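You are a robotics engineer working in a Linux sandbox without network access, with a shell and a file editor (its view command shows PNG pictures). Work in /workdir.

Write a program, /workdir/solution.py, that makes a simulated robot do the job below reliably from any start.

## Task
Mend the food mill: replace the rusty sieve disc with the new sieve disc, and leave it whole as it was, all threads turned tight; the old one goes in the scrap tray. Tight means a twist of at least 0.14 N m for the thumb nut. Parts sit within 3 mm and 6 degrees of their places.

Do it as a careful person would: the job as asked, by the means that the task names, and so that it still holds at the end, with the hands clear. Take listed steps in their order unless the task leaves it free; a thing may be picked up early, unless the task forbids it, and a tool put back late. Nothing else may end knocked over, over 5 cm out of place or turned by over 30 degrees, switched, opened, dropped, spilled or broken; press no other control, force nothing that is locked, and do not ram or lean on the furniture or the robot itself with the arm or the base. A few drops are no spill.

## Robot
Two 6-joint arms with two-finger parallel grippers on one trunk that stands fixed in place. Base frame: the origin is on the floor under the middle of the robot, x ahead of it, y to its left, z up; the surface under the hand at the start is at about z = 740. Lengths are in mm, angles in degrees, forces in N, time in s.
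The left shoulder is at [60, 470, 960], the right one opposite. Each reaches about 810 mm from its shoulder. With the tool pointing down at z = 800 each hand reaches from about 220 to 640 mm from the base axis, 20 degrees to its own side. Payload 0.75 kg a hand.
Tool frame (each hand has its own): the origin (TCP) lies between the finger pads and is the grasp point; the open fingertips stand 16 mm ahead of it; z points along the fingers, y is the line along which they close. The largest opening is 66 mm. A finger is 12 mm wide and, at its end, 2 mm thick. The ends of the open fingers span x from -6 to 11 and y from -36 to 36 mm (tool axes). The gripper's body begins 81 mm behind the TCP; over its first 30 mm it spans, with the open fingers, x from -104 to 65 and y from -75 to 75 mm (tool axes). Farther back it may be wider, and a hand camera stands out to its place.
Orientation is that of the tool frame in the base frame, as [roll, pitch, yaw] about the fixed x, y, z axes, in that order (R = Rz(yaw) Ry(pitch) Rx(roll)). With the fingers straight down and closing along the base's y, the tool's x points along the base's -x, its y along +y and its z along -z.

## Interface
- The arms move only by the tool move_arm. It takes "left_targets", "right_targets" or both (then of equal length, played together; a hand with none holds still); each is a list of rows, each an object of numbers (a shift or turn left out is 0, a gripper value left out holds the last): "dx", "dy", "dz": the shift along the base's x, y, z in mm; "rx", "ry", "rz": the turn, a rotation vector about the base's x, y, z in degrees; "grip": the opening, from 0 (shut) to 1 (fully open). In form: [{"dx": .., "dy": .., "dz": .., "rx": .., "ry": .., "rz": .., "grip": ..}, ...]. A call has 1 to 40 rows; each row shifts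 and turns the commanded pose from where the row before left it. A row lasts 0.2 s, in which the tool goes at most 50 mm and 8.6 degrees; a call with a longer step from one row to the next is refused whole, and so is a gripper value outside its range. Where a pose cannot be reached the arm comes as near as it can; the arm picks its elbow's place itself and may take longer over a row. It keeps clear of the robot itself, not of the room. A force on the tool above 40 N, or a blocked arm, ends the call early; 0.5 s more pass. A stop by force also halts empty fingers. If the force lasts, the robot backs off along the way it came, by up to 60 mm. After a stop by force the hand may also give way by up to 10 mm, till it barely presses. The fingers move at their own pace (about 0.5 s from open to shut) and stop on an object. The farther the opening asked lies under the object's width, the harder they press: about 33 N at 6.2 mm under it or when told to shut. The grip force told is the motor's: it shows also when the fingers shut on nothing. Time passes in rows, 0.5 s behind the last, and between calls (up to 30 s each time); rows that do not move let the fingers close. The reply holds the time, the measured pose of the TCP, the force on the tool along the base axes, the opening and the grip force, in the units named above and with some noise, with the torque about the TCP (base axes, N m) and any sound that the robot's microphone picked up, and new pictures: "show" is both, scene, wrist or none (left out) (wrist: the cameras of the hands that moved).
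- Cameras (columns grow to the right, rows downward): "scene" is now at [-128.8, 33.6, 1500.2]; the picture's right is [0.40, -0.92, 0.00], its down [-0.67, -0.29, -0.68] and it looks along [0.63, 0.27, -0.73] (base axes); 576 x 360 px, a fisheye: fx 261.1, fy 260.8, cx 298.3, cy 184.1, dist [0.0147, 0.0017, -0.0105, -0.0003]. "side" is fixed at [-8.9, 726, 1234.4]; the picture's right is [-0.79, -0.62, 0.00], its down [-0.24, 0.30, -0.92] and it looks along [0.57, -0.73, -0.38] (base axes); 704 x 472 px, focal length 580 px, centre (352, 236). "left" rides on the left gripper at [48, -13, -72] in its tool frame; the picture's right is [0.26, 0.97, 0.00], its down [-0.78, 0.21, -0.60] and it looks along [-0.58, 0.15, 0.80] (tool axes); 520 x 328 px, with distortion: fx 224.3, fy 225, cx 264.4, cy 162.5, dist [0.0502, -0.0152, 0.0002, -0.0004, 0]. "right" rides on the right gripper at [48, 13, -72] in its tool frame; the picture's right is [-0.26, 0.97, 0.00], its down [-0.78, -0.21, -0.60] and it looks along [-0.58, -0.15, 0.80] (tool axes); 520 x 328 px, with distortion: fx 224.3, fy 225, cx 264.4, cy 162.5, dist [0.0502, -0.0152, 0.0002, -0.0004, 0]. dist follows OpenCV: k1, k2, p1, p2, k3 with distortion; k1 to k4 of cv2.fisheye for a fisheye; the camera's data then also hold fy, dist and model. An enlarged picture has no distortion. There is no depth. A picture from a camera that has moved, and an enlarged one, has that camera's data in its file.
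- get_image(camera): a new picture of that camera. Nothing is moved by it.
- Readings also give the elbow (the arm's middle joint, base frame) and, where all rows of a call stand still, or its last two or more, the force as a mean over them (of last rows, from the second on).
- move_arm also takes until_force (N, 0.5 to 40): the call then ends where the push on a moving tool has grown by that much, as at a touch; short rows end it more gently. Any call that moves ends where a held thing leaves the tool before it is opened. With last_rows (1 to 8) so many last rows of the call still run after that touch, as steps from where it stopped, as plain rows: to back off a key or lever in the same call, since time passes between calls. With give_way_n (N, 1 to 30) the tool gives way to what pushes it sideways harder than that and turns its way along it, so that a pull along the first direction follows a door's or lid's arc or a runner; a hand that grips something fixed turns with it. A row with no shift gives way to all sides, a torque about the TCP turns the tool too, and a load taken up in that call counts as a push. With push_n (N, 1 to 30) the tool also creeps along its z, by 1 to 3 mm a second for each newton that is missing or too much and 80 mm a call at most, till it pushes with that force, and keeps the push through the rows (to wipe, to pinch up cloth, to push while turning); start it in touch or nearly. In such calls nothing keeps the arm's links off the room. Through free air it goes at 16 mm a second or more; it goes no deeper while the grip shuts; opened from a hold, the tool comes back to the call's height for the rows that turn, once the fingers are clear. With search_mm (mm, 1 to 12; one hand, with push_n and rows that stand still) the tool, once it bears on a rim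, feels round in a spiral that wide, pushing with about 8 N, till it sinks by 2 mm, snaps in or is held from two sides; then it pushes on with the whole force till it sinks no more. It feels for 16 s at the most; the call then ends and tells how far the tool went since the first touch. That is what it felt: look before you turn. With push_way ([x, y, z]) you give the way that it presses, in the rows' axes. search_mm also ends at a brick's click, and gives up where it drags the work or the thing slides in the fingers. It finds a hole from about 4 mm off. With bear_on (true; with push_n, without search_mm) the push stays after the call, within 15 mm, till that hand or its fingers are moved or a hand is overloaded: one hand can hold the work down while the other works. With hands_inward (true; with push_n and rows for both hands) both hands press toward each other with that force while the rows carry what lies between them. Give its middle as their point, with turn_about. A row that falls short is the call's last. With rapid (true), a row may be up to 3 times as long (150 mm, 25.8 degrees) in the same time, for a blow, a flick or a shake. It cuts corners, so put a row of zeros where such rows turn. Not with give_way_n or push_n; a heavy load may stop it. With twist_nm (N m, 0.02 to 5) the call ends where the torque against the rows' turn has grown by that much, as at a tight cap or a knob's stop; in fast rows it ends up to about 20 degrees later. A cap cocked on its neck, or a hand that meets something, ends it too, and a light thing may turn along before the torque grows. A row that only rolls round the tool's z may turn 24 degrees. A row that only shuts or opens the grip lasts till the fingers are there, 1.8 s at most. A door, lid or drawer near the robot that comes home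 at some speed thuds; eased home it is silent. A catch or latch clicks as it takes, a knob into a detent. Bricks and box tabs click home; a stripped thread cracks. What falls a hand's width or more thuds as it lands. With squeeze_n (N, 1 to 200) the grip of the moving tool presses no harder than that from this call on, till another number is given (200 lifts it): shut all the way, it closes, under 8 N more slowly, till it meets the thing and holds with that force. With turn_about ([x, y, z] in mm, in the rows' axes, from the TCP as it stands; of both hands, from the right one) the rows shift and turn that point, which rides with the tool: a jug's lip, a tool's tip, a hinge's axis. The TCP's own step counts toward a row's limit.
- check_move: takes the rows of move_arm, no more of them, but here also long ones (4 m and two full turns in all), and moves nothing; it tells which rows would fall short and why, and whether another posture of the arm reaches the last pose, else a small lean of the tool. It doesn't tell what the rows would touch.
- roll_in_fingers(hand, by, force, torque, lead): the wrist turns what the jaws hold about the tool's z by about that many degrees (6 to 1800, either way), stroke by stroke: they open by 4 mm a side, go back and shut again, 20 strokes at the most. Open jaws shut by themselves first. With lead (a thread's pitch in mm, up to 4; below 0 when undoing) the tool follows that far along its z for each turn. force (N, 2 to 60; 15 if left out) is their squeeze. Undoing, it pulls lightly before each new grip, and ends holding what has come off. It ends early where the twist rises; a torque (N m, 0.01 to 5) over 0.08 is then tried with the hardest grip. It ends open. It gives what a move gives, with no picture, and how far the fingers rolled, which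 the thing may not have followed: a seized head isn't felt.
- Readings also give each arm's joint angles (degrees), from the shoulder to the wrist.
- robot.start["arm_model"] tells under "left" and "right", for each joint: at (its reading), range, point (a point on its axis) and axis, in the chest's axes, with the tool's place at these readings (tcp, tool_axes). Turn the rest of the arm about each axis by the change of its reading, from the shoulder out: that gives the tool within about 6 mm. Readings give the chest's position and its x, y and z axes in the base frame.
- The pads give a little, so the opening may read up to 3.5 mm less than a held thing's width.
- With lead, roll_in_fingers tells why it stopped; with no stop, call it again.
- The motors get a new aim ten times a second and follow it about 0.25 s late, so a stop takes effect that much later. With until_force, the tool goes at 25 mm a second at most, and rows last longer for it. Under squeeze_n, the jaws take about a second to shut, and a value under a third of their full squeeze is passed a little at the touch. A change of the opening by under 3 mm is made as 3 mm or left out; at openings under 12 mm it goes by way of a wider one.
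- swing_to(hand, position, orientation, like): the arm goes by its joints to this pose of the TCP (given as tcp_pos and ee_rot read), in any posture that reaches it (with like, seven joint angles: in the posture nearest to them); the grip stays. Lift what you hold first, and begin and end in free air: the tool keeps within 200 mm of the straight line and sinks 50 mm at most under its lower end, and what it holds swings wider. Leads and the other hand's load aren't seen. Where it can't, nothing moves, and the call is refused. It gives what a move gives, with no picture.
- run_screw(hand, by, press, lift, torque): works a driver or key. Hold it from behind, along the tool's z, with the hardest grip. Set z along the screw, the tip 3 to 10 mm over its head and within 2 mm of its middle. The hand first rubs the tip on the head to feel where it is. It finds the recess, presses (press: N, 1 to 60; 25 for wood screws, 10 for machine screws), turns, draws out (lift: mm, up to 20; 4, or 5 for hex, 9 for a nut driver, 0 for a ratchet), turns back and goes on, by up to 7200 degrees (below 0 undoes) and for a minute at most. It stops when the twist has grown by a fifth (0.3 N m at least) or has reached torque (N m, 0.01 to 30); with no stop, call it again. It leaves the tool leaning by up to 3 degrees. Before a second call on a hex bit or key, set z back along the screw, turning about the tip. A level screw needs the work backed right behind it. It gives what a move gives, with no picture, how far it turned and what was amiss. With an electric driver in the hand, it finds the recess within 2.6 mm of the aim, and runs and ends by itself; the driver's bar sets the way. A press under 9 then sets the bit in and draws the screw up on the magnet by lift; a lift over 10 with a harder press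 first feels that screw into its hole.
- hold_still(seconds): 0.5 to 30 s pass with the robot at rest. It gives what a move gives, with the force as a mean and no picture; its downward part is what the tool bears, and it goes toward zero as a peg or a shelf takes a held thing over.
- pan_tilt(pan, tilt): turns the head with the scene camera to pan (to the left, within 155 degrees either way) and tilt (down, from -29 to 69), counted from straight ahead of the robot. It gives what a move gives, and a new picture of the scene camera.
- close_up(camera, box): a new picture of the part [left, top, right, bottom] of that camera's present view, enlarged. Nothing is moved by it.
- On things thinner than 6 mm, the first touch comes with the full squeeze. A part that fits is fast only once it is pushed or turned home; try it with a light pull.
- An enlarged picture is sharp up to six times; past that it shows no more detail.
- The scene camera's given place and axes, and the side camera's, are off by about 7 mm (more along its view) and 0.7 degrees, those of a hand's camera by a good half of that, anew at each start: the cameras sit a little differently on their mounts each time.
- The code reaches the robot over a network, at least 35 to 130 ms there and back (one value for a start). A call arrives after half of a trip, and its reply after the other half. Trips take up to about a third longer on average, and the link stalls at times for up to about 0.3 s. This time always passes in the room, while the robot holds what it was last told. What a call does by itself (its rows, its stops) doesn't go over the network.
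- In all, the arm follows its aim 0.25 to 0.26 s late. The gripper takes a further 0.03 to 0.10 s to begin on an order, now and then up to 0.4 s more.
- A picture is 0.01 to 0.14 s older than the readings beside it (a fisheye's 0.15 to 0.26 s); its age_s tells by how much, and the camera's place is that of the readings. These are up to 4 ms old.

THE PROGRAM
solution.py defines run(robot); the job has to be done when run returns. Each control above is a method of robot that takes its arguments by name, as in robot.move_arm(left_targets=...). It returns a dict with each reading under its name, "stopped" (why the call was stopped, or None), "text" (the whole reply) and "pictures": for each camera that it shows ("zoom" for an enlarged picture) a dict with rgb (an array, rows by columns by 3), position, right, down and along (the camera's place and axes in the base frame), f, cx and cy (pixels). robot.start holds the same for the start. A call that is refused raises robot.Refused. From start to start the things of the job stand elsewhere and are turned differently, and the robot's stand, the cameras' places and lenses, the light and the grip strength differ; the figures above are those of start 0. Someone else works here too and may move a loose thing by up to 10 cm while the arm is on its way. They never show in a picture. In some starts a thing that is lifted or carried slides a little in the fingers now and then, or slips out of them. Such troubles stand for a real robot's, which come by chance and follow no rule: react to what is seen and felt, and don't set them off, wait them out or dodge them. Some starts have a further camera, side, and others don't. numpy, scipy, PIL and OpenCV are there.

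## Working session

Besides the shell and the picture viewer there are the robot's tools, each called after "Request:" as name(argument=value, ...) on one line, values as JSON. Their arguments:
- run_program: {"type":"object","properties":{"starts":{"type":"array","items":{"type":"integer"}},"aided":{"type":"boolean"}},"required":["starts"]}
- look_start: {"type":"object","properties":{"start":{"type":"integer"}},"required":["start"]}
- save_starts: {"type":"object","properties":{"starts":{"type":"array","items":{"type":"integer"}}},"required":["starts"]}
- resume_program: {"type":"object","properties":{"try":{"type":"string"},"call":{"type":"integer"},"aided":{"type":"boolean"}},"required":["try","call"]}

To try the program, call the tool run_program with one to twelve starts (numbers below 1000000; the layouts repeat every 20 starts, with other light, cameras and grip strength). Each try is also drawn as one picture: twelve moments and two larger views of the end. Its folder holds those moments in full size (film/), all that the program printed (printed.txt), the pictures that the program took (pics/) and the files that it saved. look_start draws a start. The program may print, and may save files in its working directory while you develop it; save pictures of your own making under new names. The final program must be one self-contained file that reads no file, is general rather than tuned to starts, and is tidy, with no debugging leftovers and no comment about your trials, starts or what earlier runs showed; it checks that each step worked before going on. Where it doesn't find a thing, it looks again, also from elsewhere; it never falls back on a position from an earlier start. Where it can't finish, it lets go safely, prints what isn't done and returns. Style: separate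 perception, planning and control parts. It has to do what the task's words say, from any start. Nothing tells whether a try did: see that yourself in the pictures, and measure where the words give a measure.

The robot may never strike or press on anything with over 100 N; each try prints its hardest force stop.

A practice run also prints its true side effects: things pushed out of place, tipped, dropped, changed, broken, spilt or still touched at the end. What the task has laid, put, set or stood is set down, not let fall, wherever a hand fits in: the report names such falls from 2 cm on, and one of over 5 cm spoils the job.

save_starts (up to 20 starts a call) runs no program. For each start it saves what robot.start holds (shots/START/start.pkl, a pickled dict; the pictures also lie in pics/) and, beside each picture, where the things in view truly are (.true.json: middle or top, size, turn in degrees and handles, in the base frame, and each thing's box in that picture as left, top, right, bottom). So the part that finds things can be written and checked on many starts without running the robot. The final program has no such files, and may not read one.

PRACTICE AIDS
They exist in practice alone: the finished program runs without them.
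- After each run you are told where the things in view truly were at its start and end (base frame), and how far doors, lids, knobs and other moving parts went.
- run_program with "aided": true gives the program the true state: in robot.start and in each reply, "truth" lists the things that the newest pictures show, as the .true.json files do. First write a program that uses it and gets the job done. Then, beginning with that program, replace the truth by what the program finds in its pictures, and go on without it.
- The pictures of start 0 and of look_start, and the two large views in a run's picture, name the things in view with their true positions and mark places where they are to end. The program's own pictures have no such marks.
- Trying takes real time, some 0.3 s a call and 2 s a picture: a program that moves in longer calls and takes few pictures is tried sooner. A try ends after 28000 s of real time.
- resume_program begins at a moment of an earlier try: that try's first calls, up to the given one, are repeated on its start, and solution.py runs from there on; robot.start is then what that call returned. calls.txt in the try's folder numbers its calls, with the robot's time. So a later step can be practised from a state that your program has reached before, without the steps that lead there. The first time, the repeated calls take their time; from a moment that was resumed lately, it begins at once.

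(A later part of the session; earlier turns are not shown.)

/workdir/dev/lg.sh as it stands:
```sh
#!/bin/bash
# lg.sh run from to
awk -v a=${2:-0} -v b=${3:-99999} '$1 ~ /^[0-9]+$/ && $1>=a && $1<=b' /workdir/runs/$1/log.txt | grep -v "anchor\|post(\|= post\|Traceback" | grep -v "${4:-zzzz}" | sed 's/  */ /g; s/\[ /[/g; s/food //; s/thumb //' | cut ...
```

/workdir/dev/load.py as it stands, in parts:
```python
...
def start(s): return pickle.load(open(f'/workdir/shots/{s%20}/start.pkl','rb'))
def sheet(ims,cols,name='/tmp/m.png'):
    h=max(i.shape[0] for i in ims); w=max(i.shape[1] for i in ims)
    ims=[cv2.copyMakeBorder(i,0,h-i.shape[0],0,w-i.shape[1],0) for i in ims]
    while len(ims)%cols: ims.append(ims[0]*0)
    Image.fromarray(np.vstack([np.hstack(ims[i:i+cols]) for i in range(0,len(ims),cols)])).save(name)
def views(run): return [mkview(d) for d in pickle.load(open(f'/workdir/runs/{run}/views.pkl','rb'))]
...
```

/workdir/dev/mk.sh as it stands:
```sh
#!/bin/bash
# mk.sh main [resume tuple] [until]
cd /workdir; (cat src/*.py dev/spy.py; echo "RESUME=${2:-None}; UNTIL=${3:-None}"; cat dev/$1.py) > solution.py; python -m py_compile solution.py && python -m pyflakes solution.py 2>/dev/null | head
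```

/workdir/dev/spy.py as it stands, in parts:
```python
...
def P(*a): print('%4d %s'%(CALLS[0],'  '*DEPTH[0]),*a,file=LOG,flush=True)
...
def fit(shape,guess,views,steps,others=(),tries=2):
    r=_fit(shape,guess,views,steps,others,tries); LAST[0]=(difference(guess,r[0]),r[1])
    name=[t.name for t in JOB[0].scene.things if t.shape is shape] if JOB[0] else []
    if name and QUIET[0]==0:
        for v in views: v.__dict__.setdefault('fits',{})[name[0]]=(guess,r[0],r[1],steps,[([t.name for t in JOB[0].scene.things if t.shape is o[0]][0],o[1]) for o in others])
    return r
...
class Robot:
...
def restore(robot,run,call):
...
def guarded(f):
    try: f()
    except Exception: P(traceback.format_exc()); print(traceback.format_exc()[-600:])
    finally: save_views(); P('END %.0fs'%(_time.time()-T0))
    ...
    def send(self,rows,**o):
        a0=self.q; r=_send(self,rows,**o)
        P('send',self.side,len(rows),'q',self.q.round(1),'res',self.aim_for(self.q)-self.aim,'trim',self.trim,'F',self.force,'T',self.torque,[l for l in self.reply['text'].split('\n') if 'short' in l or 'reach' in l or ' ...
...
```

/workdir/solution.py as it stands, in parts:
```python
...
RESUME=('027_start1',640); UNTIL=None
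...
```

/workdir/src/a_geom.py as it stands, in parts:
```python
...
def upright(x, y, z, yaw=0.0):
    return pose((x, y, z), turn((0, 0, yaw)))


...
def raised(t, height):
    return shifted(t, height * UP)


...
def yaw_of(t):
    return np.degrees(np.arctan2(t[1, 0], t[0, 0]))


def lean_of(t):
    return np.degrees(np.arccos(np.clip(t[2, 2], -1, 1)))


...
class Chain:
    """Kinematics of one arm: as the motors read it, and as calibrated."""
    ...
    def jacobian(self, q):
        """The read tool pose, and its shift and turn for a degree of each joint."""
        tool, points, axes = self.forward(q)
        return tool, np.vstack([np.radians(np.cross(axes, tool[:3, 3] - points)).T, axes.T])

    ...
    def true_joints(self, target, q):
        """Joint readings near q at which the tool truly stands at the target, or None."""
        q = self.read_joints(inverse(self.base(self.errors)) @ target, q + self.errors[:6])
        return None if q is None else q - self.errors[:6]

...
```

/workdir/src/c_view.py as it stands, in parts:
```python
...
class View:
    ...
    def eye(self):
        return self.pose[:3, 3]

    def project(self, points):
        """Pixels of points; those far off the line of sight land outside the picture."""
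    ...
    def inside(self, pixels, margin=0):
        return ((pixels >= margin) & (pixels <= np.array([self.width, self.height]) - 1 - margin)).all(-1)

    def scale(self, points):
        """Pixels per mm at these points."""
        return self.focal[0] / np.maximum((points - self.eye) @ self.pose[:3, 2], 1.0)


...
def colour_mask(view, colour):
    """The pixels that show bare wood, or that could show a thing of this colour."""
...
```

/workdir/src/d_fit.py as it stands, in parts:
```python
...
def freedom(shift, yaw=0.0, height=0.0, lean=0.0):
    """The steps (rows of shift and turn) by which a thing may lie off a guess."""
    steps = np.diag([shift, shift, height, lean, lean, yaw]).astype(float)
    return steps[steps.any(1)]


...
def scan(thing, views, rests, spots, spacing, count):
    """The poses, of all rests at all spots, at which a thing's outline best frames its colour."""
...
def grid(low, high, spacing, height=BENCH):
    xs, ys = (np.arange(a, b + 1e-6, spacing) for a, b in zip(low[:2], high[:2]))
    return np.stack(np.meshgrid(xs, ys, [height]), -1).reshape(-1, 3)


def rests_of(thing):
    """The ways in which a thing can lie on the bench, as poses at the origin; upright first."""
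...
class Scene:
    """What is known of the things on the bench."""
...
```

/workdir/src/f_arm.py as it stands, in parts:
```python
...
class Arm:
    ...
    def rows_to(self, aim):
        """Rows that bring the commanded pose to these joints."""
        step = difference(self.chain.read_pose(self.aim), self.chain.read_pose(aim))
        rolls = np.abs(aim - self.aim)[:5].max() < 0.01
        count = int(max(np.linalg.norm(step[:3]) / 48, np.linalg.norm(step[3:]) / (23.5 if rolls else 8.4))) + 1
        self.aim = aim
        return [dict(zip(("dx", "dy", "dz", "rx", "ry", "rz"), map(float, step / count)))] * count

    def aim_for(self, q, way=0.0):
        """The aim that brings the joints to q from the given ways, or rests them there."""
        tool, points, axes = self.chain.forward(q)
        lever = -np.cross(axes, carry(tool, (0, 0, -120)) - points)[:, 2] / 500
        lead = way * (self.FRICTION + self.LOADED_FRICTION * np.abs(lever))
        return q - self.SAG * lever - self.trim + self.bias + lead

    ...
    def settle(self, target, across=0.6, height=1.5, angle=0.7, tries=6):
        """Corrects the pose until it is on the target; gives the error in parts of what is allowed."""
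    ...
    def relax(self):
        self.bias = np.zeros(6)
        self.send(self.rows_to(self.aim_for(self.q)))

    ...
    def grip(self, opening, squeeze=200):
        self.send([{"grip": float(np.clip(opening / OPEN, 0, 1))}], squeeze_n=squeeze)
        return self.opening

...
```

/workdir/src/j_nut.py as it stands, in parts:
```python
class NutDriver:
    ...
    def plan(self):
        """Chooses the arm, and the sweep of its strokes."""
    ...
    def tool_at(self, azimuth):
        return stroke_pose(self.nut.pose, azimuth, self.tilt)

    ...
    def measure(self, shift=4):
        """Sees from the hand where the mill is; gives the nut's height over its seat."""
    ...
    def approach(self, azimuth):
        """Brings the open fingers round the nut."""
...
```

```bash
cd /workdir && W=170 dev/lg.sh 029_start1 0 999 'locate\|feel_grip\|grip(\|refit(\|settle' | head -90
```

```text
 644 swing 1.0 [0.29 -0.02 0.12 0.16 0.12 -0.49]
 644 screw_on()
 644 approach(210)
 646 measure(8) -> 6.34 T: bowl [381, 5, 821] y-121.0 t0; crank [327, -42, 883] y-161.0 t3; nut [354, -32, 900] y105.0 t0
 651 measure() -> 6.11 T: bowl [381, 5, 821] y-121.0 t0; crank [327, -42, 883] y-161.0 t3; nut [354, -32, 900] y105.0 t0
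 655 press(right, 7.00) -> None F[1.4 0.9 9.6]
 656 turn_to(-100) -> True az-99.8 F[-1.9 -1.9 3.8] Tz0.03
 659 turn_to(210) -> True az209.7 F[-1.6 -2.9 -1.7] Tz-0.03
 660 measure() -> 5.49 T: bowl [381, 6, 821] y-121.0 t0; crank [327, -42, 883] y-161.0 t3; nut [354, -32, 899] y156.0 t0
 666 press(right, 7.00) -> None F[-0.1 0.3 9.8]
 667 turn_to(-100) -> True az-99.9 F[1.2 0.9 -0.6] Tz0.06
 670 turn_to(210) -> True az209.9 F[-1.5 -2.5 -1.5] Tz0.00
 671 measure() -> 4.93 T: bowl [381, 6, 821] y-121.0 t0; crank [327, -42, 883] y-161.0 t3; nut [354, -32, 898] y-143.0 t0
 676 press(right, 7.00) -> None F[1.3 -1.2 6.3]
 677 turn_to(-100) -> True az-100.1 F[-3.4 -2.7 -0.3] Tz-0.03
 680 turn_to(210) -> True az210.1 F[-1.6 -1.2 -0.5] Tz0.01
 681 measure() -> 3.70 T: bowl [381, 5, 821] y-121.0 t0; crank [327, -42, 883] y-160.0 t3; nut [354, -33, 897] y-86.0 t0
 690 press(right, 7.00) -> None F[1.5 0. 9.2]
 691 turn_to(-100) -> True az-100.0 F[-5.5 -6. -1.2] Tz0.01
 694 turn_to(210) -> True az209.7 F[1.7 1.7 0.8] Tz0.02
 695 measure() -> 2.74 T: bowl [381, 5, 821] y-121.0 t0; crank [327, -42, 883] y-160.0 t3; nut [354, -33, 897] y-33.0 t0
 698 press(right, 7.00) -> None F[1. 1.6 8.1]
 699 turn_to(-100) -> True az-99.5 F[0.5 0. 0.5] Tz0.06
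 702 turn_to(210) -> True az210.0 F[-0.6 -1.1 -0.9] Tz0.00
 703 measure() -> 1.85 T: bowl [381, 5, 821] y-121.0 t0; crank [327, -42, 883] y-160.0 t3; nut [354, -33, 896] y18.0 t0
 708 press(right, 12.00) -> None F[1.4 0.2 12.7]
 723 az 39.3 lag 0.18 F [-0.2 0.1 8.2] T [-0.27 -0.1 0.01] z 906.94 bowl y-121.0 t1 paddle y-121.0 t1 crank y-159.0 t3 nut y-155.0 t1
 725 az 27.2 lag 0.05 F [0. 0.5 9. ] T [-0.34 -0.03 0.03] z 906.85 bowl y-121.0 t1 paddle y-121.0 t1 crank y-159.0 t3 nut y-167.0 t1
 727 az 14.8 lag -0.30 F [-3.2 -3.8 5.1] T [-0.33 -0.04 0.02] z 906.77 bowl y-121.0 t1 paddle y-121.0 t1 crank y-159.0 t3 nut y-179.0 t1
 729 az 2.8 lag 0.06 F [-2.7 -3.7 6.6] T [-0.35 0.01 0.03] z 906.63 bowl y-121.0 t1 paddle y-121.0 t1 crank y-159.0 t3 nut y169.0 t1
 731 az -9.2 lag 0.07 F [-0.8 -1.2 8.4] T [-0.49 0.06 0.06] z 906.23 bowl y-121.0 t0 paddle y-121.0 t0 crank y-159.0 t3 nut y156.0 t0
 733 az -21.3 lag -0.03 F [0. 0. 10.8] T [-0.5 0.16 0.05] z 905.88 bowl y-121.0 t0 paddle y-121.0 t0 crank y-159.0 t4 nut y144.0 t0
 735 az -33.5 lag -0.11 F [0.3 -1. 8.8] T [-0.45 0.19 0.07] z 905.68 bowl y-121.0 t0 paddle y-121.0 t0 crank y-159.0 t4 nut y131.0 t0
 737 az -45.7 lag -0.13 F [-1.9 -2.2 6.3] T [-0.34 0.15 0.02] z 905.60 bowl y-121.0 t0 paddle y-121.0 t0 crank y-159.0 t4 nut y119.0 t0
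 739 az -57.9 lag -0.01 F [0.5 0.8 10.5] T [-0.35 0.19 0.06] z 905.41 bowl y-121.0 t0 paddle y-121.0 t0 crank y-159.0 t4 nut y106.0 t0
 741 az -70.2 lag -0.13 F [-0.2 -0.4 11.7] T [-0.3 0.31 0.06] z 905.42 bowl y-121.0 t0 paddle y-121.0 t0 crank y-159.0 t4 nut y94.0 t0
 743 az -82.4 lag -0.05 F [2.2 0.9 9.9] T [-0.3 0.34 0.03] z 905.44 bowl y-121.0 t0 paddle y-121.0 t0 crank y-158.0 t4 nut y81.0 t0
 745 az -94.5 lag 0.06 F [0.3 0.6 10.3] T [-0.24 0.1 0.04] z 905.31 bowl y-121.0 t0 paddle y-121.0 t0 crank y-158.0 t4 nut y69.0 t0
 747 az -106.8 lag -0.18 F [-0.5 -3.4 7.3] T [-0.16 0.12 0.02] z 905.31 bowl y-121.0 t0 paddle y-121.0 t0 crank y-158.0 t4 nut y56.0 t0
 750 turn_to(210) -> True az209.8 F[-0.7 0.4 -0.5] Tz-0.03
 751 measure() -> 1.25 T: bowl [382, 6, 821] y-121.0 t0; crank [328, -42, 883] y-158.0 t4; nut [354, -32, 895] y56.0 t0
 761 press(right, 12.00) -> None F[-0.6 -0.7 13.3]
 763 az 206.0 lag 0.08 F [-0.3 0.4 13.4] T [-0.42 0.13 0.06] z 906.73 bowl y-121.0 t0 paddle y-122.0 t0 crank y-158.0 t4 nut y53.0 t0
 765 az 201.9 lag 0.02 F [0.1 0.3 12.8] T [-0.44 0.1 0.01] z 906.72 bowl y-121.0 t0 paddle y-122.0 t0 crank y-158.0 t4 nut y48.0 t0
 767 az 197.7 lag -0.05 F [-3. -4.3 8.4] T [-0.1 0.05 0.03] z 906.62 bowl y-121.0 t0 paddle y-122.0 t0 crank y-158.0 t4 nut y44.0 t0
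 769 az 193.5 lag -0.01 F [0.5 -0.2 12.3] T [-0.49 0.1 0.06] z 906.55 bowl y-121.0 t0 paddle y-122.0 t0 crank y-158.0 t4 nut y40.0 t0
 771 az 189.4 lag 0.08 F [-1.3 -0.7 12.1] T [-0.42 0.2 0.05] z 906.47 bowl y-121.0 t0 paddle y-122.0 t0 crank y-158.0 t4 nut y36.0 t0
 773 az 185.5 lag 0.29 F [0.4 -0.1 12.6] T [-0.4 0.17 0.05] z 906.39 bowl y-121.0 t0 paddle y-122.0 t0 crank y-158.0 t4 nut y32.0 t0
 775 az 181.6 lag 0.17 F [0.3 0.6 12. ] T [-0.47 0.12 0.08] z 906.32 bowl y-121.0 t0 paddle y-122.0 t0 crank y-158.0 t4 nut y28.0 t0
 777 az 177.5 lag 0.12 F [-2.4 -2.1 9. ] T [-0.37 0.1 0.05] z 906.23 bowl y-121.0 t0 paddle y-122.0 t0 crank y-158.0 t4 nut y24.0 t0
 779 az 173.4 lag 0.05 F [-0.8 -0.8 13.3] T [-0.45 0.15 0.02] z 906.12 bowl y-121.0 t0 paddle y-122.0 t0 crank y-157.0 t4 nut y20.0 t0
 781 az 169.4 lag 0.21 F [-1. -2.8 10.5] T [-0.54 0.1 0.07] z 906.11 bowl y-121.0 t0 paddle y-122.0 t0 crank y-157.0 t4 nut y16.0 t0
 783 az 165.5 lag 0.24 F [-0.8 -0.6 13.6] T [-0.52 0.22 0.07] z 906.04 bowl y-121.0 t0 paddle y-122.0 t0 crank y-157.0 t4 nut y12.0 t0
 785 az 161.6 lag 0.29 F [0. -1.6 13.4] T [-0.45 0.23 0.09] z 906.02 bowl y-121.0 t0 paddle y-122.0 t0 crank y-157.0 t4 nut y8.0 t0
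 787 az 157.7 lag 0.29 F [0.6 -0.2 12.7] T [-0.3 0.14 0.04] z 906.04 bowl y-121.0 t0 paddle y-122.0 t0 crank y-157.0 t4 nut y4.0 t0
 789 az 153.8 lag 0.30 F [-0.4 -1.7 12.6] T [-0.51 0.26 0.08] z 906.10 bowl y-121.0 t0 paddle y-122.0 t0 crank y-157.0 t4 nut y0.0 t0
 791 az 149.6 lag 0.09 F [-0.7 -2.5 11.8] T [-0.44 0.22 -0.01] z 906.11 bowl y-121.0 t0 paddle y-122.0 t0 crank y-157.0 t4 nut y-5.0 t0
 793 az 145.6 lag 0.17 F [-1.7 -1.3 13.7] T [-0.45 0.28 0.05] z 906.08 bowl y-121.0 t0 paddle y-122.0 t0 crank y-157.0 t4 nut y-9.0 t0
 796 measure() -> 0.60 T: bowl [382, 6, 821] y-121.0 t0; crank [328, -43, 883] y-157.0 t4; nut [355, -31, 895] y-9.0 t0
 797 END 587s
```

```bash
cd /workdir/dev && cat stiff.py | head -30; python - <<'E'
from load import *
import re
rows=[]
ch=Chain(start(0),'right')
for l in open('/workdir/runs/028_start0/log.txt'):
    if 'send right' in l:
        v=[np.array(x.split(),float) for x in re.findall(r'\[([-0-9. ]+)\]',l)]
        print(v[1]+v[2], np.r_[v[3]/1000,v[4]*np.pi/180]@ch.jacobian(v[0])[1]*180/np.pi)
E
```

```text
from load import *
rows=[]
for s in (0,1,2):
  rec=pickle.load(open(f'runs/010_start{s}/o.pkl','rb'))
  for side in ('left','right'):
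    ch=Chain(start(s),side)
    for x in rec:
        if x[0]!=side: continue
        t,p,a=ch.forward(x[4]); w=carry(t,(0,0,-200))
        tau=np.r_[np.cross(a,w-p)[:3]@x[5]/1000,a[3:]@x[6]]
        lev=-np.cross(a,carry(t,(0,0,-120))-p)[:,2]/500
        rows.append((x[4]-x[3],tau,lev,np.sign(x[4]-x[2])*(abs(x[4]-x[2])>.5),s*2+(side=='left')))
lag,tau,lev,sg,grp=[np.array([r[i] for r in rows]) for i in range(5)]
for j in range(6):
  for g in range(6):
    m=(sg[:,j]!=0)&(grp==g)
    A=np.c_[sg[m,j],np.ones(m.sum())]
    c=np.linalg.lstsq(A,tau[m,j],rcond=None)[0]
    print(j,g,'fric, const',c.round(3),'res %.3f'%np.std(tau[m,j]-A@c),'corr with lag %.2f'%np.corrcoef(tau[m,j]-A@c,lag[m,j]-A@np.linalg.lstsq(A,lag[m,j],rcond=None)[0])[0,1])
[ 0.02  1.37 -3.23  0.28  2.38 -1.37] [ 0.09 -0.31 -1.01 -0.17 -0.76 -0.01]
[-0.13 -0.4   0.02  0.59  0.   -0.54] [ 0.25  0.28  0.45 -0.01  0.16 -0.04]
[-0.04 -0.68  0.22  0.77 -0.23 -0.4 ] [-0.11  0.57  0.72 -0.12  0.22  0.05]
[-0.02 -0.33  0.05  0.75 -0.13 -0.89] [-0.41 -0.46 -1.25  0.03 -0.62 -0.  ]
[-0.13 -0.44 -0.05  0.68 -0.03 -0.69] [ 0.01  0.   -0.49  0.03 -0.28 -0.01]
[ 0.   -0.54  0.04  0.62  0.07 -0.49] [ 0.08  0.23  0.55 -0.03  0.21  0.04]
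[-0.02 -0.53  0.19  0.6  -0.08 -0.65] [-0.16  0.06 -0.04 -0.13 -0.04 -0.05]
[-0.02 -0.54  0.14  0.66 -0.17 -0.52] [-0.09 -0.07  0.06 -0.06  0.12 -0.02]
[-0.17 -0.58  0.2   0.67 -0.14 -0.79] [ 0.09  0.61  1.37 -0.23  0.61 -0.02]
```

```bash
cd /workdir && cat > dev/m_dbg.py <<'E'
def run(robot):
    robot=Robot(robot); job=JOB[0]=restore(robot,*RESUME[:2]); R=job.team.arms[0]; D=job.driver; rec=[]
    def go():
        D.plan(); D.approach(210); D.measure(); R.settle(D.tool_at(210)); R.grip(0,200); q0=R.q
        down=R.chain.true_joints(raised(R.tool,-1.0),q0)-q0
        def at(b):
            R.bias=b; R.send(R.rows_to(R.aim_for(q0))+[{}]*3); lag=R.aim-R.aim_for(R.q)+R.bias
            tau=np.r_[R.force/1000,R.torque*np.pi/180]@R.chain.jacobian(R.q)[1]*180/np.pi
            rec.append((lag,tau)); P(lag,tau,R.force,R.torque)
        for d in (0,3,6,9,12,15,12,9,6,9,12,15): at(down*d)
        for j in range(5):
            for s in (1,-1,0): at(down*15+s*np.eye(6)[j]*[.5,.8,.8,1.5,1.5][j])
        R.relax()
        pickle.dump(rec,open('rec.pkl','wb'))
    guarded(go)
E
dev/mk.sh m_dbg "('027_start1',640)"
```

```text
(no output)
```

Request:
resume_program(try="027_start1", call=640, aided=true)

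```text
start 1: the program ran to its end; ended at 1179 s after 52 calls; force stops 0; side effects: fm nut is still touched; picture: runs/030_start1/film.png
truly, at the start (base frame, mm): food mill bowl middle [381.0, 5.0, 821.0], turned -121.0 degrees; sieve disc middle [454.0, -295.0, 753.0], turned -134.0 degrees; mill paddle middle [347.0, -43.0, 821.0], turned -121.0 degrees; mill bridge middle [353.0, -33.0, 843.0], turned -121.0 degrees; mill crank middle [327.0, -42.0, 883.0], turned -161.0 degrees; thumb nut middle [353.0, -33.0, 894.0], turned -121.0 degrees; rusty sieve disc middle [353.0, -33.0, 786.0], turned -121.0 degrees; scrap tray top [475.0, 295.0, 744.0], turned -90.0 degrees; scrap tray middle [475.0, 295.0, 752.0], turned -90.0 degrees; leaflet middle [735.0, -155.0, 873.0], turned -83.0 degrees
truly, at the end (base frame, mm): food mill bowl middle [382.0, 6.0, 821.0], turned -121.0 degrees; sieve disc middle [355.0, -31.0, 787.0], turned -15.0 degrees; mill paddle middle [350.0, -41.0, 822.0], turned -122.0 degrees; mill bridge middle [356.0, -31.0, 844.0], turned -121.0 degrees; mill crank middle [329.0, -41.0, 884.0], turned -160.0 degrees; thumb nut middle [356.0, -31.0, 901.0], turned 106.0 degrees; rusty sieve disc middle [479.0, 296.0, 757.0], turned -167.0 degrees; scrap tray top [475.0, 295.0, 744.0], turned -90.0 degrees; scrap tray middle [475.0, 295.0, 752.0], turned -90.0 degrees; leaflet middle [735.0, -155.0, 873.0], turned -83.0 degrees
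```

```bash
cd /workdir && tail -28 runs/030_start1/log.txt | tr -s ' ' | cut -c1-150; python - <<'E'
import pickle,numpy as np
r=pickle.load(open('/workdir/runs/030_start1/rec.pkl','rb')); L=np.array([x[0] for x in r]); T=np.array([x[1] for x in r])
for j in range(6): print(j,np.polyfit(L[:,j],T[:,j],1).round(2),np.corrcoef(L[:,j],T[:,j])[0,1].round(2))
E
```

```text
 665 [ 0.01 -0. 0.01 0. 0.01 0. ] [-0.01 -0.13 -0.44 -0.01 -0.29 -0.01] [1. 1.4 0.2] [-0.05 0.02 0.01]
 666 [ 0. 0.1 0.38 0. -0.47 0. ] [ 0.23 -3.2 -2.31 0.18 -0.31 -0. ] [1.2 2.5 6.3] [-0.19 0.14 0.02]
 667 [ 0.01 0.32 0.57 0.02 -0.75 0. ] [-0.07 -3.93 -2.69 0.14 -0.25 0.01] [1.6 2.1 7.8] [-0.2 0.21 0.01]
 668 [ 0.01 0.62 0.6 0.01 -0.85 0.01] [-0.03 -5.85 -3.66 0.15 -0.15 0.03] [ 1.2 1.7 11.5] [-0.23 0.16 -0.01]
 669 [ 0.04 0.79 0.89 0.02 -1.05 0.03] [ 0.13 -6.37 -3.24 0.14 0.48 0.03] [-0.8 -0.7 12.8] [-0.29 0.12 -0.01]
 670 [ 0.07 1.09 0.97 0.01 -1.11 0.01] [ 0.01 -7.32 -3.68 0.16 0.58 0.05] [-0.9 -1.2 14.7] [-0.29 0.17 -0.03]
 671 [ 0.06 0.98 0.6 0.02 -0.61 0.01] [ 0.08 -3.89 -1.41 0.13 0.75 0.01] [-2. -2.7 7.9] [-0.07 0.08 0. ]
 672 [ 0.06 0.86 0.23 0. -0.14 0.01] [-0.25 -2.31 -0.12 -0.04 1.01 0.04] [-2.7 -4.7 4.8] [ 0.04 -0.02 -0.04]
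 673 [ 0.05 0.73 -0.12 -0.05 0.07 0.04] [0.25 0.28 1.35 0.07 0.97 0. ] [-3.5 -4.3 -0.3] [ 0.12 -0.07 -0.01]
 674 [ 0.05 0.84 0.23 -0.06 -0.33 0.04] [-0.03 -1.04 -0.61 -0.02 0.06 -0.03] [0.3 0.2 2.2] [-0.12 0.06 0.04]
 675 [ 0.03 0.97 0.56 0.03 -0.64 0.03] [ 0.42 -5.48 -3.06 0.23 0.1 -0. ] [-0.6 0.5 10.7] [-0.15 0.04 0.01]
 676 [ 0.04 1.29 0.55 0.02 -0.72 0.11] [-0.14 -6.47 -3.62 -0.03 0.18 -0.02] [ 0.4 0. 12.8] [-0.29 0.06 0.03]
 677 [ 0.48 1.35 0.44 0.12 -0.61 -0.08] [-0.87 -7.27 -3.93 -0.19 0.29 -0.01] [ 1.2 -1.3 14.4] [-0.24 0.15 0.03]
 678 [-0.39 1.36 0.44 -0.17 -0.61 -0.05] [ 0.95 -4.55 -1.75 0.32 0.78 -0.02] [-3.4 -1.9 9.2] [-0.16 -0.03 0.03]
 679 [ 0.11 1.39 0.36 -0.17 -0.52 -0.05] [ 0.06 -6.7 -3.71 0.11 0.18 -0.01] [-0.1 0. 13.2] [-0.23 0.07 0.02]
 680 [ 0.09 2.19 0.35 -0.16 -0.5 -0.06] [ 0.25 -8.01 -3.94 0.11 0.66 -0. ] [-1.6 -1.6 16. ] [-0.33 0.03 0.02]
 681 [ 0.01 0.61 0.36 0.05 -0.5 -0.06] [ 0.09 -3.28 -1.33 0.11 0.57 0.04] [-1.3 -1.5 6.8] [-0.17 0.11 -0.03]
 682 [-0.02 1.46 0.25 0.11 -0.4 -0.07] [-0.22 -4.7 -2.02 0. 0.68 -0.01] [-1. -2.3 9.6] [-0.19 0.13 0.02]
 683 [-0.02 1.61 0.76 0.12 -0.13 -0.07] [ 0.1 -3.41 -1.23 0. 0.53 -0.03] [-2. -2.7 6.6] [ 0.04 -0.13 0.02]
 684 [ 0.1 1.29 -0.1 0.12 -0.35 -0.07] [-0.48 -1.23 1.38 -0.18 1.8 0.02] [-4.5 -8.2 3.1] [ 0.03 -0.01 -0.02]
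 685 [ 0.06 1.31 0.64 0.09 -0.5 -0.08] [-0.17 -3.32 -0.71 0.02 0.98 -0.01] [-2.7 -4.6 6.7] [0.06 0.01 0.01]
 686 [ 0.35 1.32 0.56 0.73 -0.59 -0.07] [-1.64 -6.79 -3.2 -0.68 0.64 -0.01] [ 1.1 -4. 13.5] [-0.3 -0.09 0.02]
 687 [-0.3 1.33 0.5 -0.66 -0.53 -0.08] [ 1.22 -4.41 -1.97 0.71 0.41 0.06] [-3.4 -0.7 8.5] [ 0.14 0.09 -0.06]
 688 [-0.07 1.36 0.44 0.22 -0.51 -0.07] [-0.31 -5.43 -2.47 -0.1 0.55 0.01] [-1. -2.5 10.7] [-0.12 -0.04 -0.01]
 689 [-0.08 1.36 0.42 0.23 0.79 -0.07] [-0.3 -5.32 -4.54 -0.1 -1.55 -0.04] [3.9 4.7 9. ] [ 0.17 -0.28 0.02]
 690 [ 0.14 1.45 0.44 0.21 -0.9 0.13] [-0.88 -7.03 -3.03 -0.3 0.95 -0.01] [-0.8 -4.2 14.2] [-0.31 0.09 0.02]
 691 [0.03 1.49 0.31 0.23 0.07 0.01] [-0.07 -5.24 -2.65 -0.02 0.15 -0.02] [-0.9 -1.6 9.8] [ 0.07 -0.17 0.01]
 692 END 46s
0 [-2.71  0.03] -0.8
1 [-2.52 -1.79] -0.54
2 [-3.73 -0.56] -0.6
3 [-0.96  0.07] -0.9
4 [-0.57  0.14] -0.37
5 [-0.  0.] -0.0
```

```bash
cd /workdir && W=175 dev/lg.sh 027_start0 313 330 'refit(food\|!!\|grip(\|settle' | head -14; W=175 dev/lg.sh 027_start0 449 502 'refit(food\|!! [ptil]\|grip(\|settle\|locate' | head -40; grep -h "remove None" runs/027_start0/log.txt | tr -s ' '; sed -n 481,484p runs/027_start0/calls.txt
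```

```text
 313 withdraw(left, rusty disc) -> None F[0.3 -0.2 -1.1]
 313 = scrap None T: bowl [440, -49, 821] y-51.0 t0
 313 CHECKPOINT scrap 253s
 313 install(new disc)
 313 take(new disc, method)
 313 pick(right, new disc, <-1.2 -3.3 29.9 y-110.0 l154.0>)
 314 locate(right, new disc, 8)
 315 refit(new disc, [V60], arr) -> False s0.27 d[-3.81 -6.37 -0.65 0. 0. 0.01] <542.6 -349.9 740.0 y-0.0 l0.0>
 315 recover(Lost the new disc is not where it was)
 315 find(new disc)
 321 sightings(new disc, [V62,V63,V64], [<0.0 0.0 0.0 y0.0 l0.0>,<0.0 0.0 27.9 y93.8 l151.6>,<0.0 0.0 26.3 y180.0 l180.0>]) -> [[<520.9 -339.5 766.3 y-180.0 l180.0>,0.57],[<54
 321 inspect(new disc)
 323 refit(new disc, [V65], arr) -> False s0.23 d[22.23 4.47 0. -0. 0. -0. ] <520.9 -339.5 766.3 y-180.0 l180.0>
 323 inspect(new disc)
 449 refit(paddle, [V89], arr) -> True s0.63 d[-0.19 0.06 -0.39 0.18 -0.1 1.5 ] <464.8 -81.8 777.1 y-49.2 l0.7>
 449 = install None T: bowl [440, -49, 821] y-51.0 t0; paddle [475, -95, 821] y-49.0 t0
 449 CHECKPOINT install paddle 338s
 449 OFF [1.31 0.12 0.73 1.26]
 449 install(bridge)
 449 take(bridge, method)
 449 pick(right, bridge, <-3.3 -1.2 25.9 y-160.0 l154.0>)
 451 refit(bridge, [V90], arr) -> True s0.69 d[-0.56 -0.35 -1.17 0. 0. -0.2 ] <320.9 -217.7 738.8 y-76.2 l0.0>
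 458 refit(bridge, [V91], arr) -> False s0.06 d[-0.63 -0.02 0. 0. 0. -3.81] <320.9 -217.7 738.8 y-76.2 l0.0>
 458 recover(Lost the bridge is not where it was)
 461 withdraw(right, bridge) -> None F[0.3 1.8 -1.1]
 461 find(bridge)
 467 sightings(bridge, [V93,V94,V95], [<0.0 0.0 0.0 y0.0 l0.0>,<0.0 0.0 15.9 y-1.8 l90.0>,<0.0 0.0 100.6 y0.0 l90.0>,<0.0 0.0 21.9 y180.0 l180.0>]) -> [[<262.0 -246.7 740.0 y1
 467 inspect(bridge)
 469 refit(bridge, [V96], arr) -> True s0.73 d[-5.54 10.16 0. 0. 0. -0.23] <256.5 -236.5 740.0 y104.5 l0.0>
 471 refit(bridge, [V96,V97], arr) -> True s0.56 d[0.35 0.18 0. 0. 0. -0.17] <256.8 -236.3 740.0 y104.3 l0.0>
 471 = inspect [V96,V97] 
 471 = find [V96,V97] 
 471 install(bridge)
 471 take(bridge, method)
 471 pick(right, bridge, <-3.0 -1.7 25.9 y-150.0 l154.0>)
 473 refit(bridge, [V98], arr) -> True s0.64 d[0.2 0.59 -0.82 0. 0. 0.05] <257.0 -235.7 739.2 y104.4 l0.0>
 476 refit(bridge, [V99], arr) -> True s0.65 d[-0.28 0.38 -0.14 0. 0. 0. ] <256.8 -235.4 739.0 y104.4 l0.0>
 482 lift(right) -> None F[2.4 1.2 -2.3]
 482 = take right T: bowl [440, -49, 821] y-51.0 t0; bridge [260, -237, 795] y-76.0 t0
 482 thread_on(right, <0.0 0.0 0.0 y0.0 l0.0>)
 483 STOP move_arm stopped in row 5 (right hand): the held thing left the tool; the commanded pose is now the measured one
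 483 recover(Dropped the bridge is not where it was)
 486 withdraw(right, bridge) -> None F[1.8 1. 0.7]
 486 find(bridge)
 491 sightings(bridge, [V101,V102,V103], [<0.0 0.0 0.0 y0.0 l0.0>,<0.0 0.0 15.9 y-1.8 l90.0>,<0.0 0.0 100.6 y0.0 l90.0>,<0.0 0.0 21.9 y180.0 l180.0>]) -> [[<282.0 -241.7 740.0
 491 inspect(bridge)
 493 refit(bridge, [V104], arr) -> True s0.69 d[-5.87 10.71 0. 0. 0. -0.05] <276.1 -231.0 740.0 y95.2 l0.0>
 495 refit(bridge, [V104,V105], arr) -> True s0.50 d[1.32 0.1 0. 0. 0. -0.1 ] <277.4 -230.9 740.0 y95.1 l0.0>
 495 = inspect [V104,V105] 
 495 = find [V104,V105] 
 495 install(bridge)
 495 take(bridge, method)
 495 pick(right, bridge, <-0.6 -3.4 25.9 y-100.0 l154.0>)
 497 refit(bridge, [V106], arr) -> True s0.75 d[-0.52 0.38 -0.75 0. 0. 0.08] <276.9 -230.5 739.2 y95.2 l0.0>
 178 = remove None T: bowl [440, -48, 821] y-50.0 t0; nut [442, -284, 748] y170.0 t0
 201 = remove None T: bowl [440, -48, 821] y-50.0 t0; crank [455, -502, 759] y172.0 t0
 227 = remove None T: bowl [440, -48, 821] y-50.0 t0; bridge [323, -221, 751] y-77.0 t0
 254 = remove None T: bowl [440, -48, 821] y-50.0 t0; paddle [396, -413, 784] y-119.0 t0
481 892.8 s move_arm
482 895.2 s move_arm
483 897.4 s move_arm
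484 898.1 s move_arm
```

```bash
cd /workdir/dev && cat > t_nut.py <<'E'
from load import *
vs={v.n:v for v in views('027_start0')}; v=vs[141]; sc=Scene(); th=sc.nut
px=v.project(np.array([[440,-284,754.]]))[0]; print(px,v.scale(np.array([[440,-284,754.]])),v.rgb.shape)
rests=rests_of(th); spacing=3
turns=[upright(0,0,0,yaw)@rest for rest in rests for yaw in np.arange(0,360 if lean_of(rest)%179>1 else 1,8)]
spots=grid((230,-640),(820,640),spacing); seen=spots[v.inside(v.project(spots),10)]
t=time.time(); g=scan(th,[v],turns,seen,spacing,12); print(time.time()-t)
for a in g: print(a[:3,3],lean_of(a),yaw_of(a),fit(th.shape,a,[v],freedom(4,6))[1])
m=colour_mask(v,'black'); w=colour_mask(v,'wood')
sheet([v.rgb,np.dstack([m*255,w*120,w*0]).astype(np.uint8)],2)
E
python t_nut.py
```

```text
[152.63 323.48] [0.78] (576, 576, 3)
0.849937915802002
[ 509.   -172.    754.82] 90.00000000000001 -21.500000000000007 0.31974767217498173
[ 494.   -184.    754.82] 90.00000000000001 162.5 0.20182575922439613
[ 518.   -175.    754.82] 90.00000000000001 -37.5 0.13723064745182223
[ 503.   -187.    754.82] 90.00000000000001 170.5 0.17971834889942703
[ 533.  -121.   745.9] 42.56518624943859 101.5345358159343 0.2370123799960253
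[ 542.  -121.   755.7] 180.0 180.0 0.17510204445470795
[ 509.   -172.    754.82] 90.00000000000001 2.499999999999998 0.11765976212780543
[ 542.   -115.    754.82] 90.00000000000001 -61.49999999999999 0.1866462985279133
[ 437.   -295.    754.82] 90.00000000000001 154.5 0.6736251385859798
[ 491.  -172.   745.9] 42.565186249438604 141.53453581593433 0.17195860304205654
[ 452.   -301.    754.82] 90.00000000000001 162.5 0.33162345423521056
[ 542.   -121.    754.82] 90.00000000000001 170.5 0.2199054697161542
```

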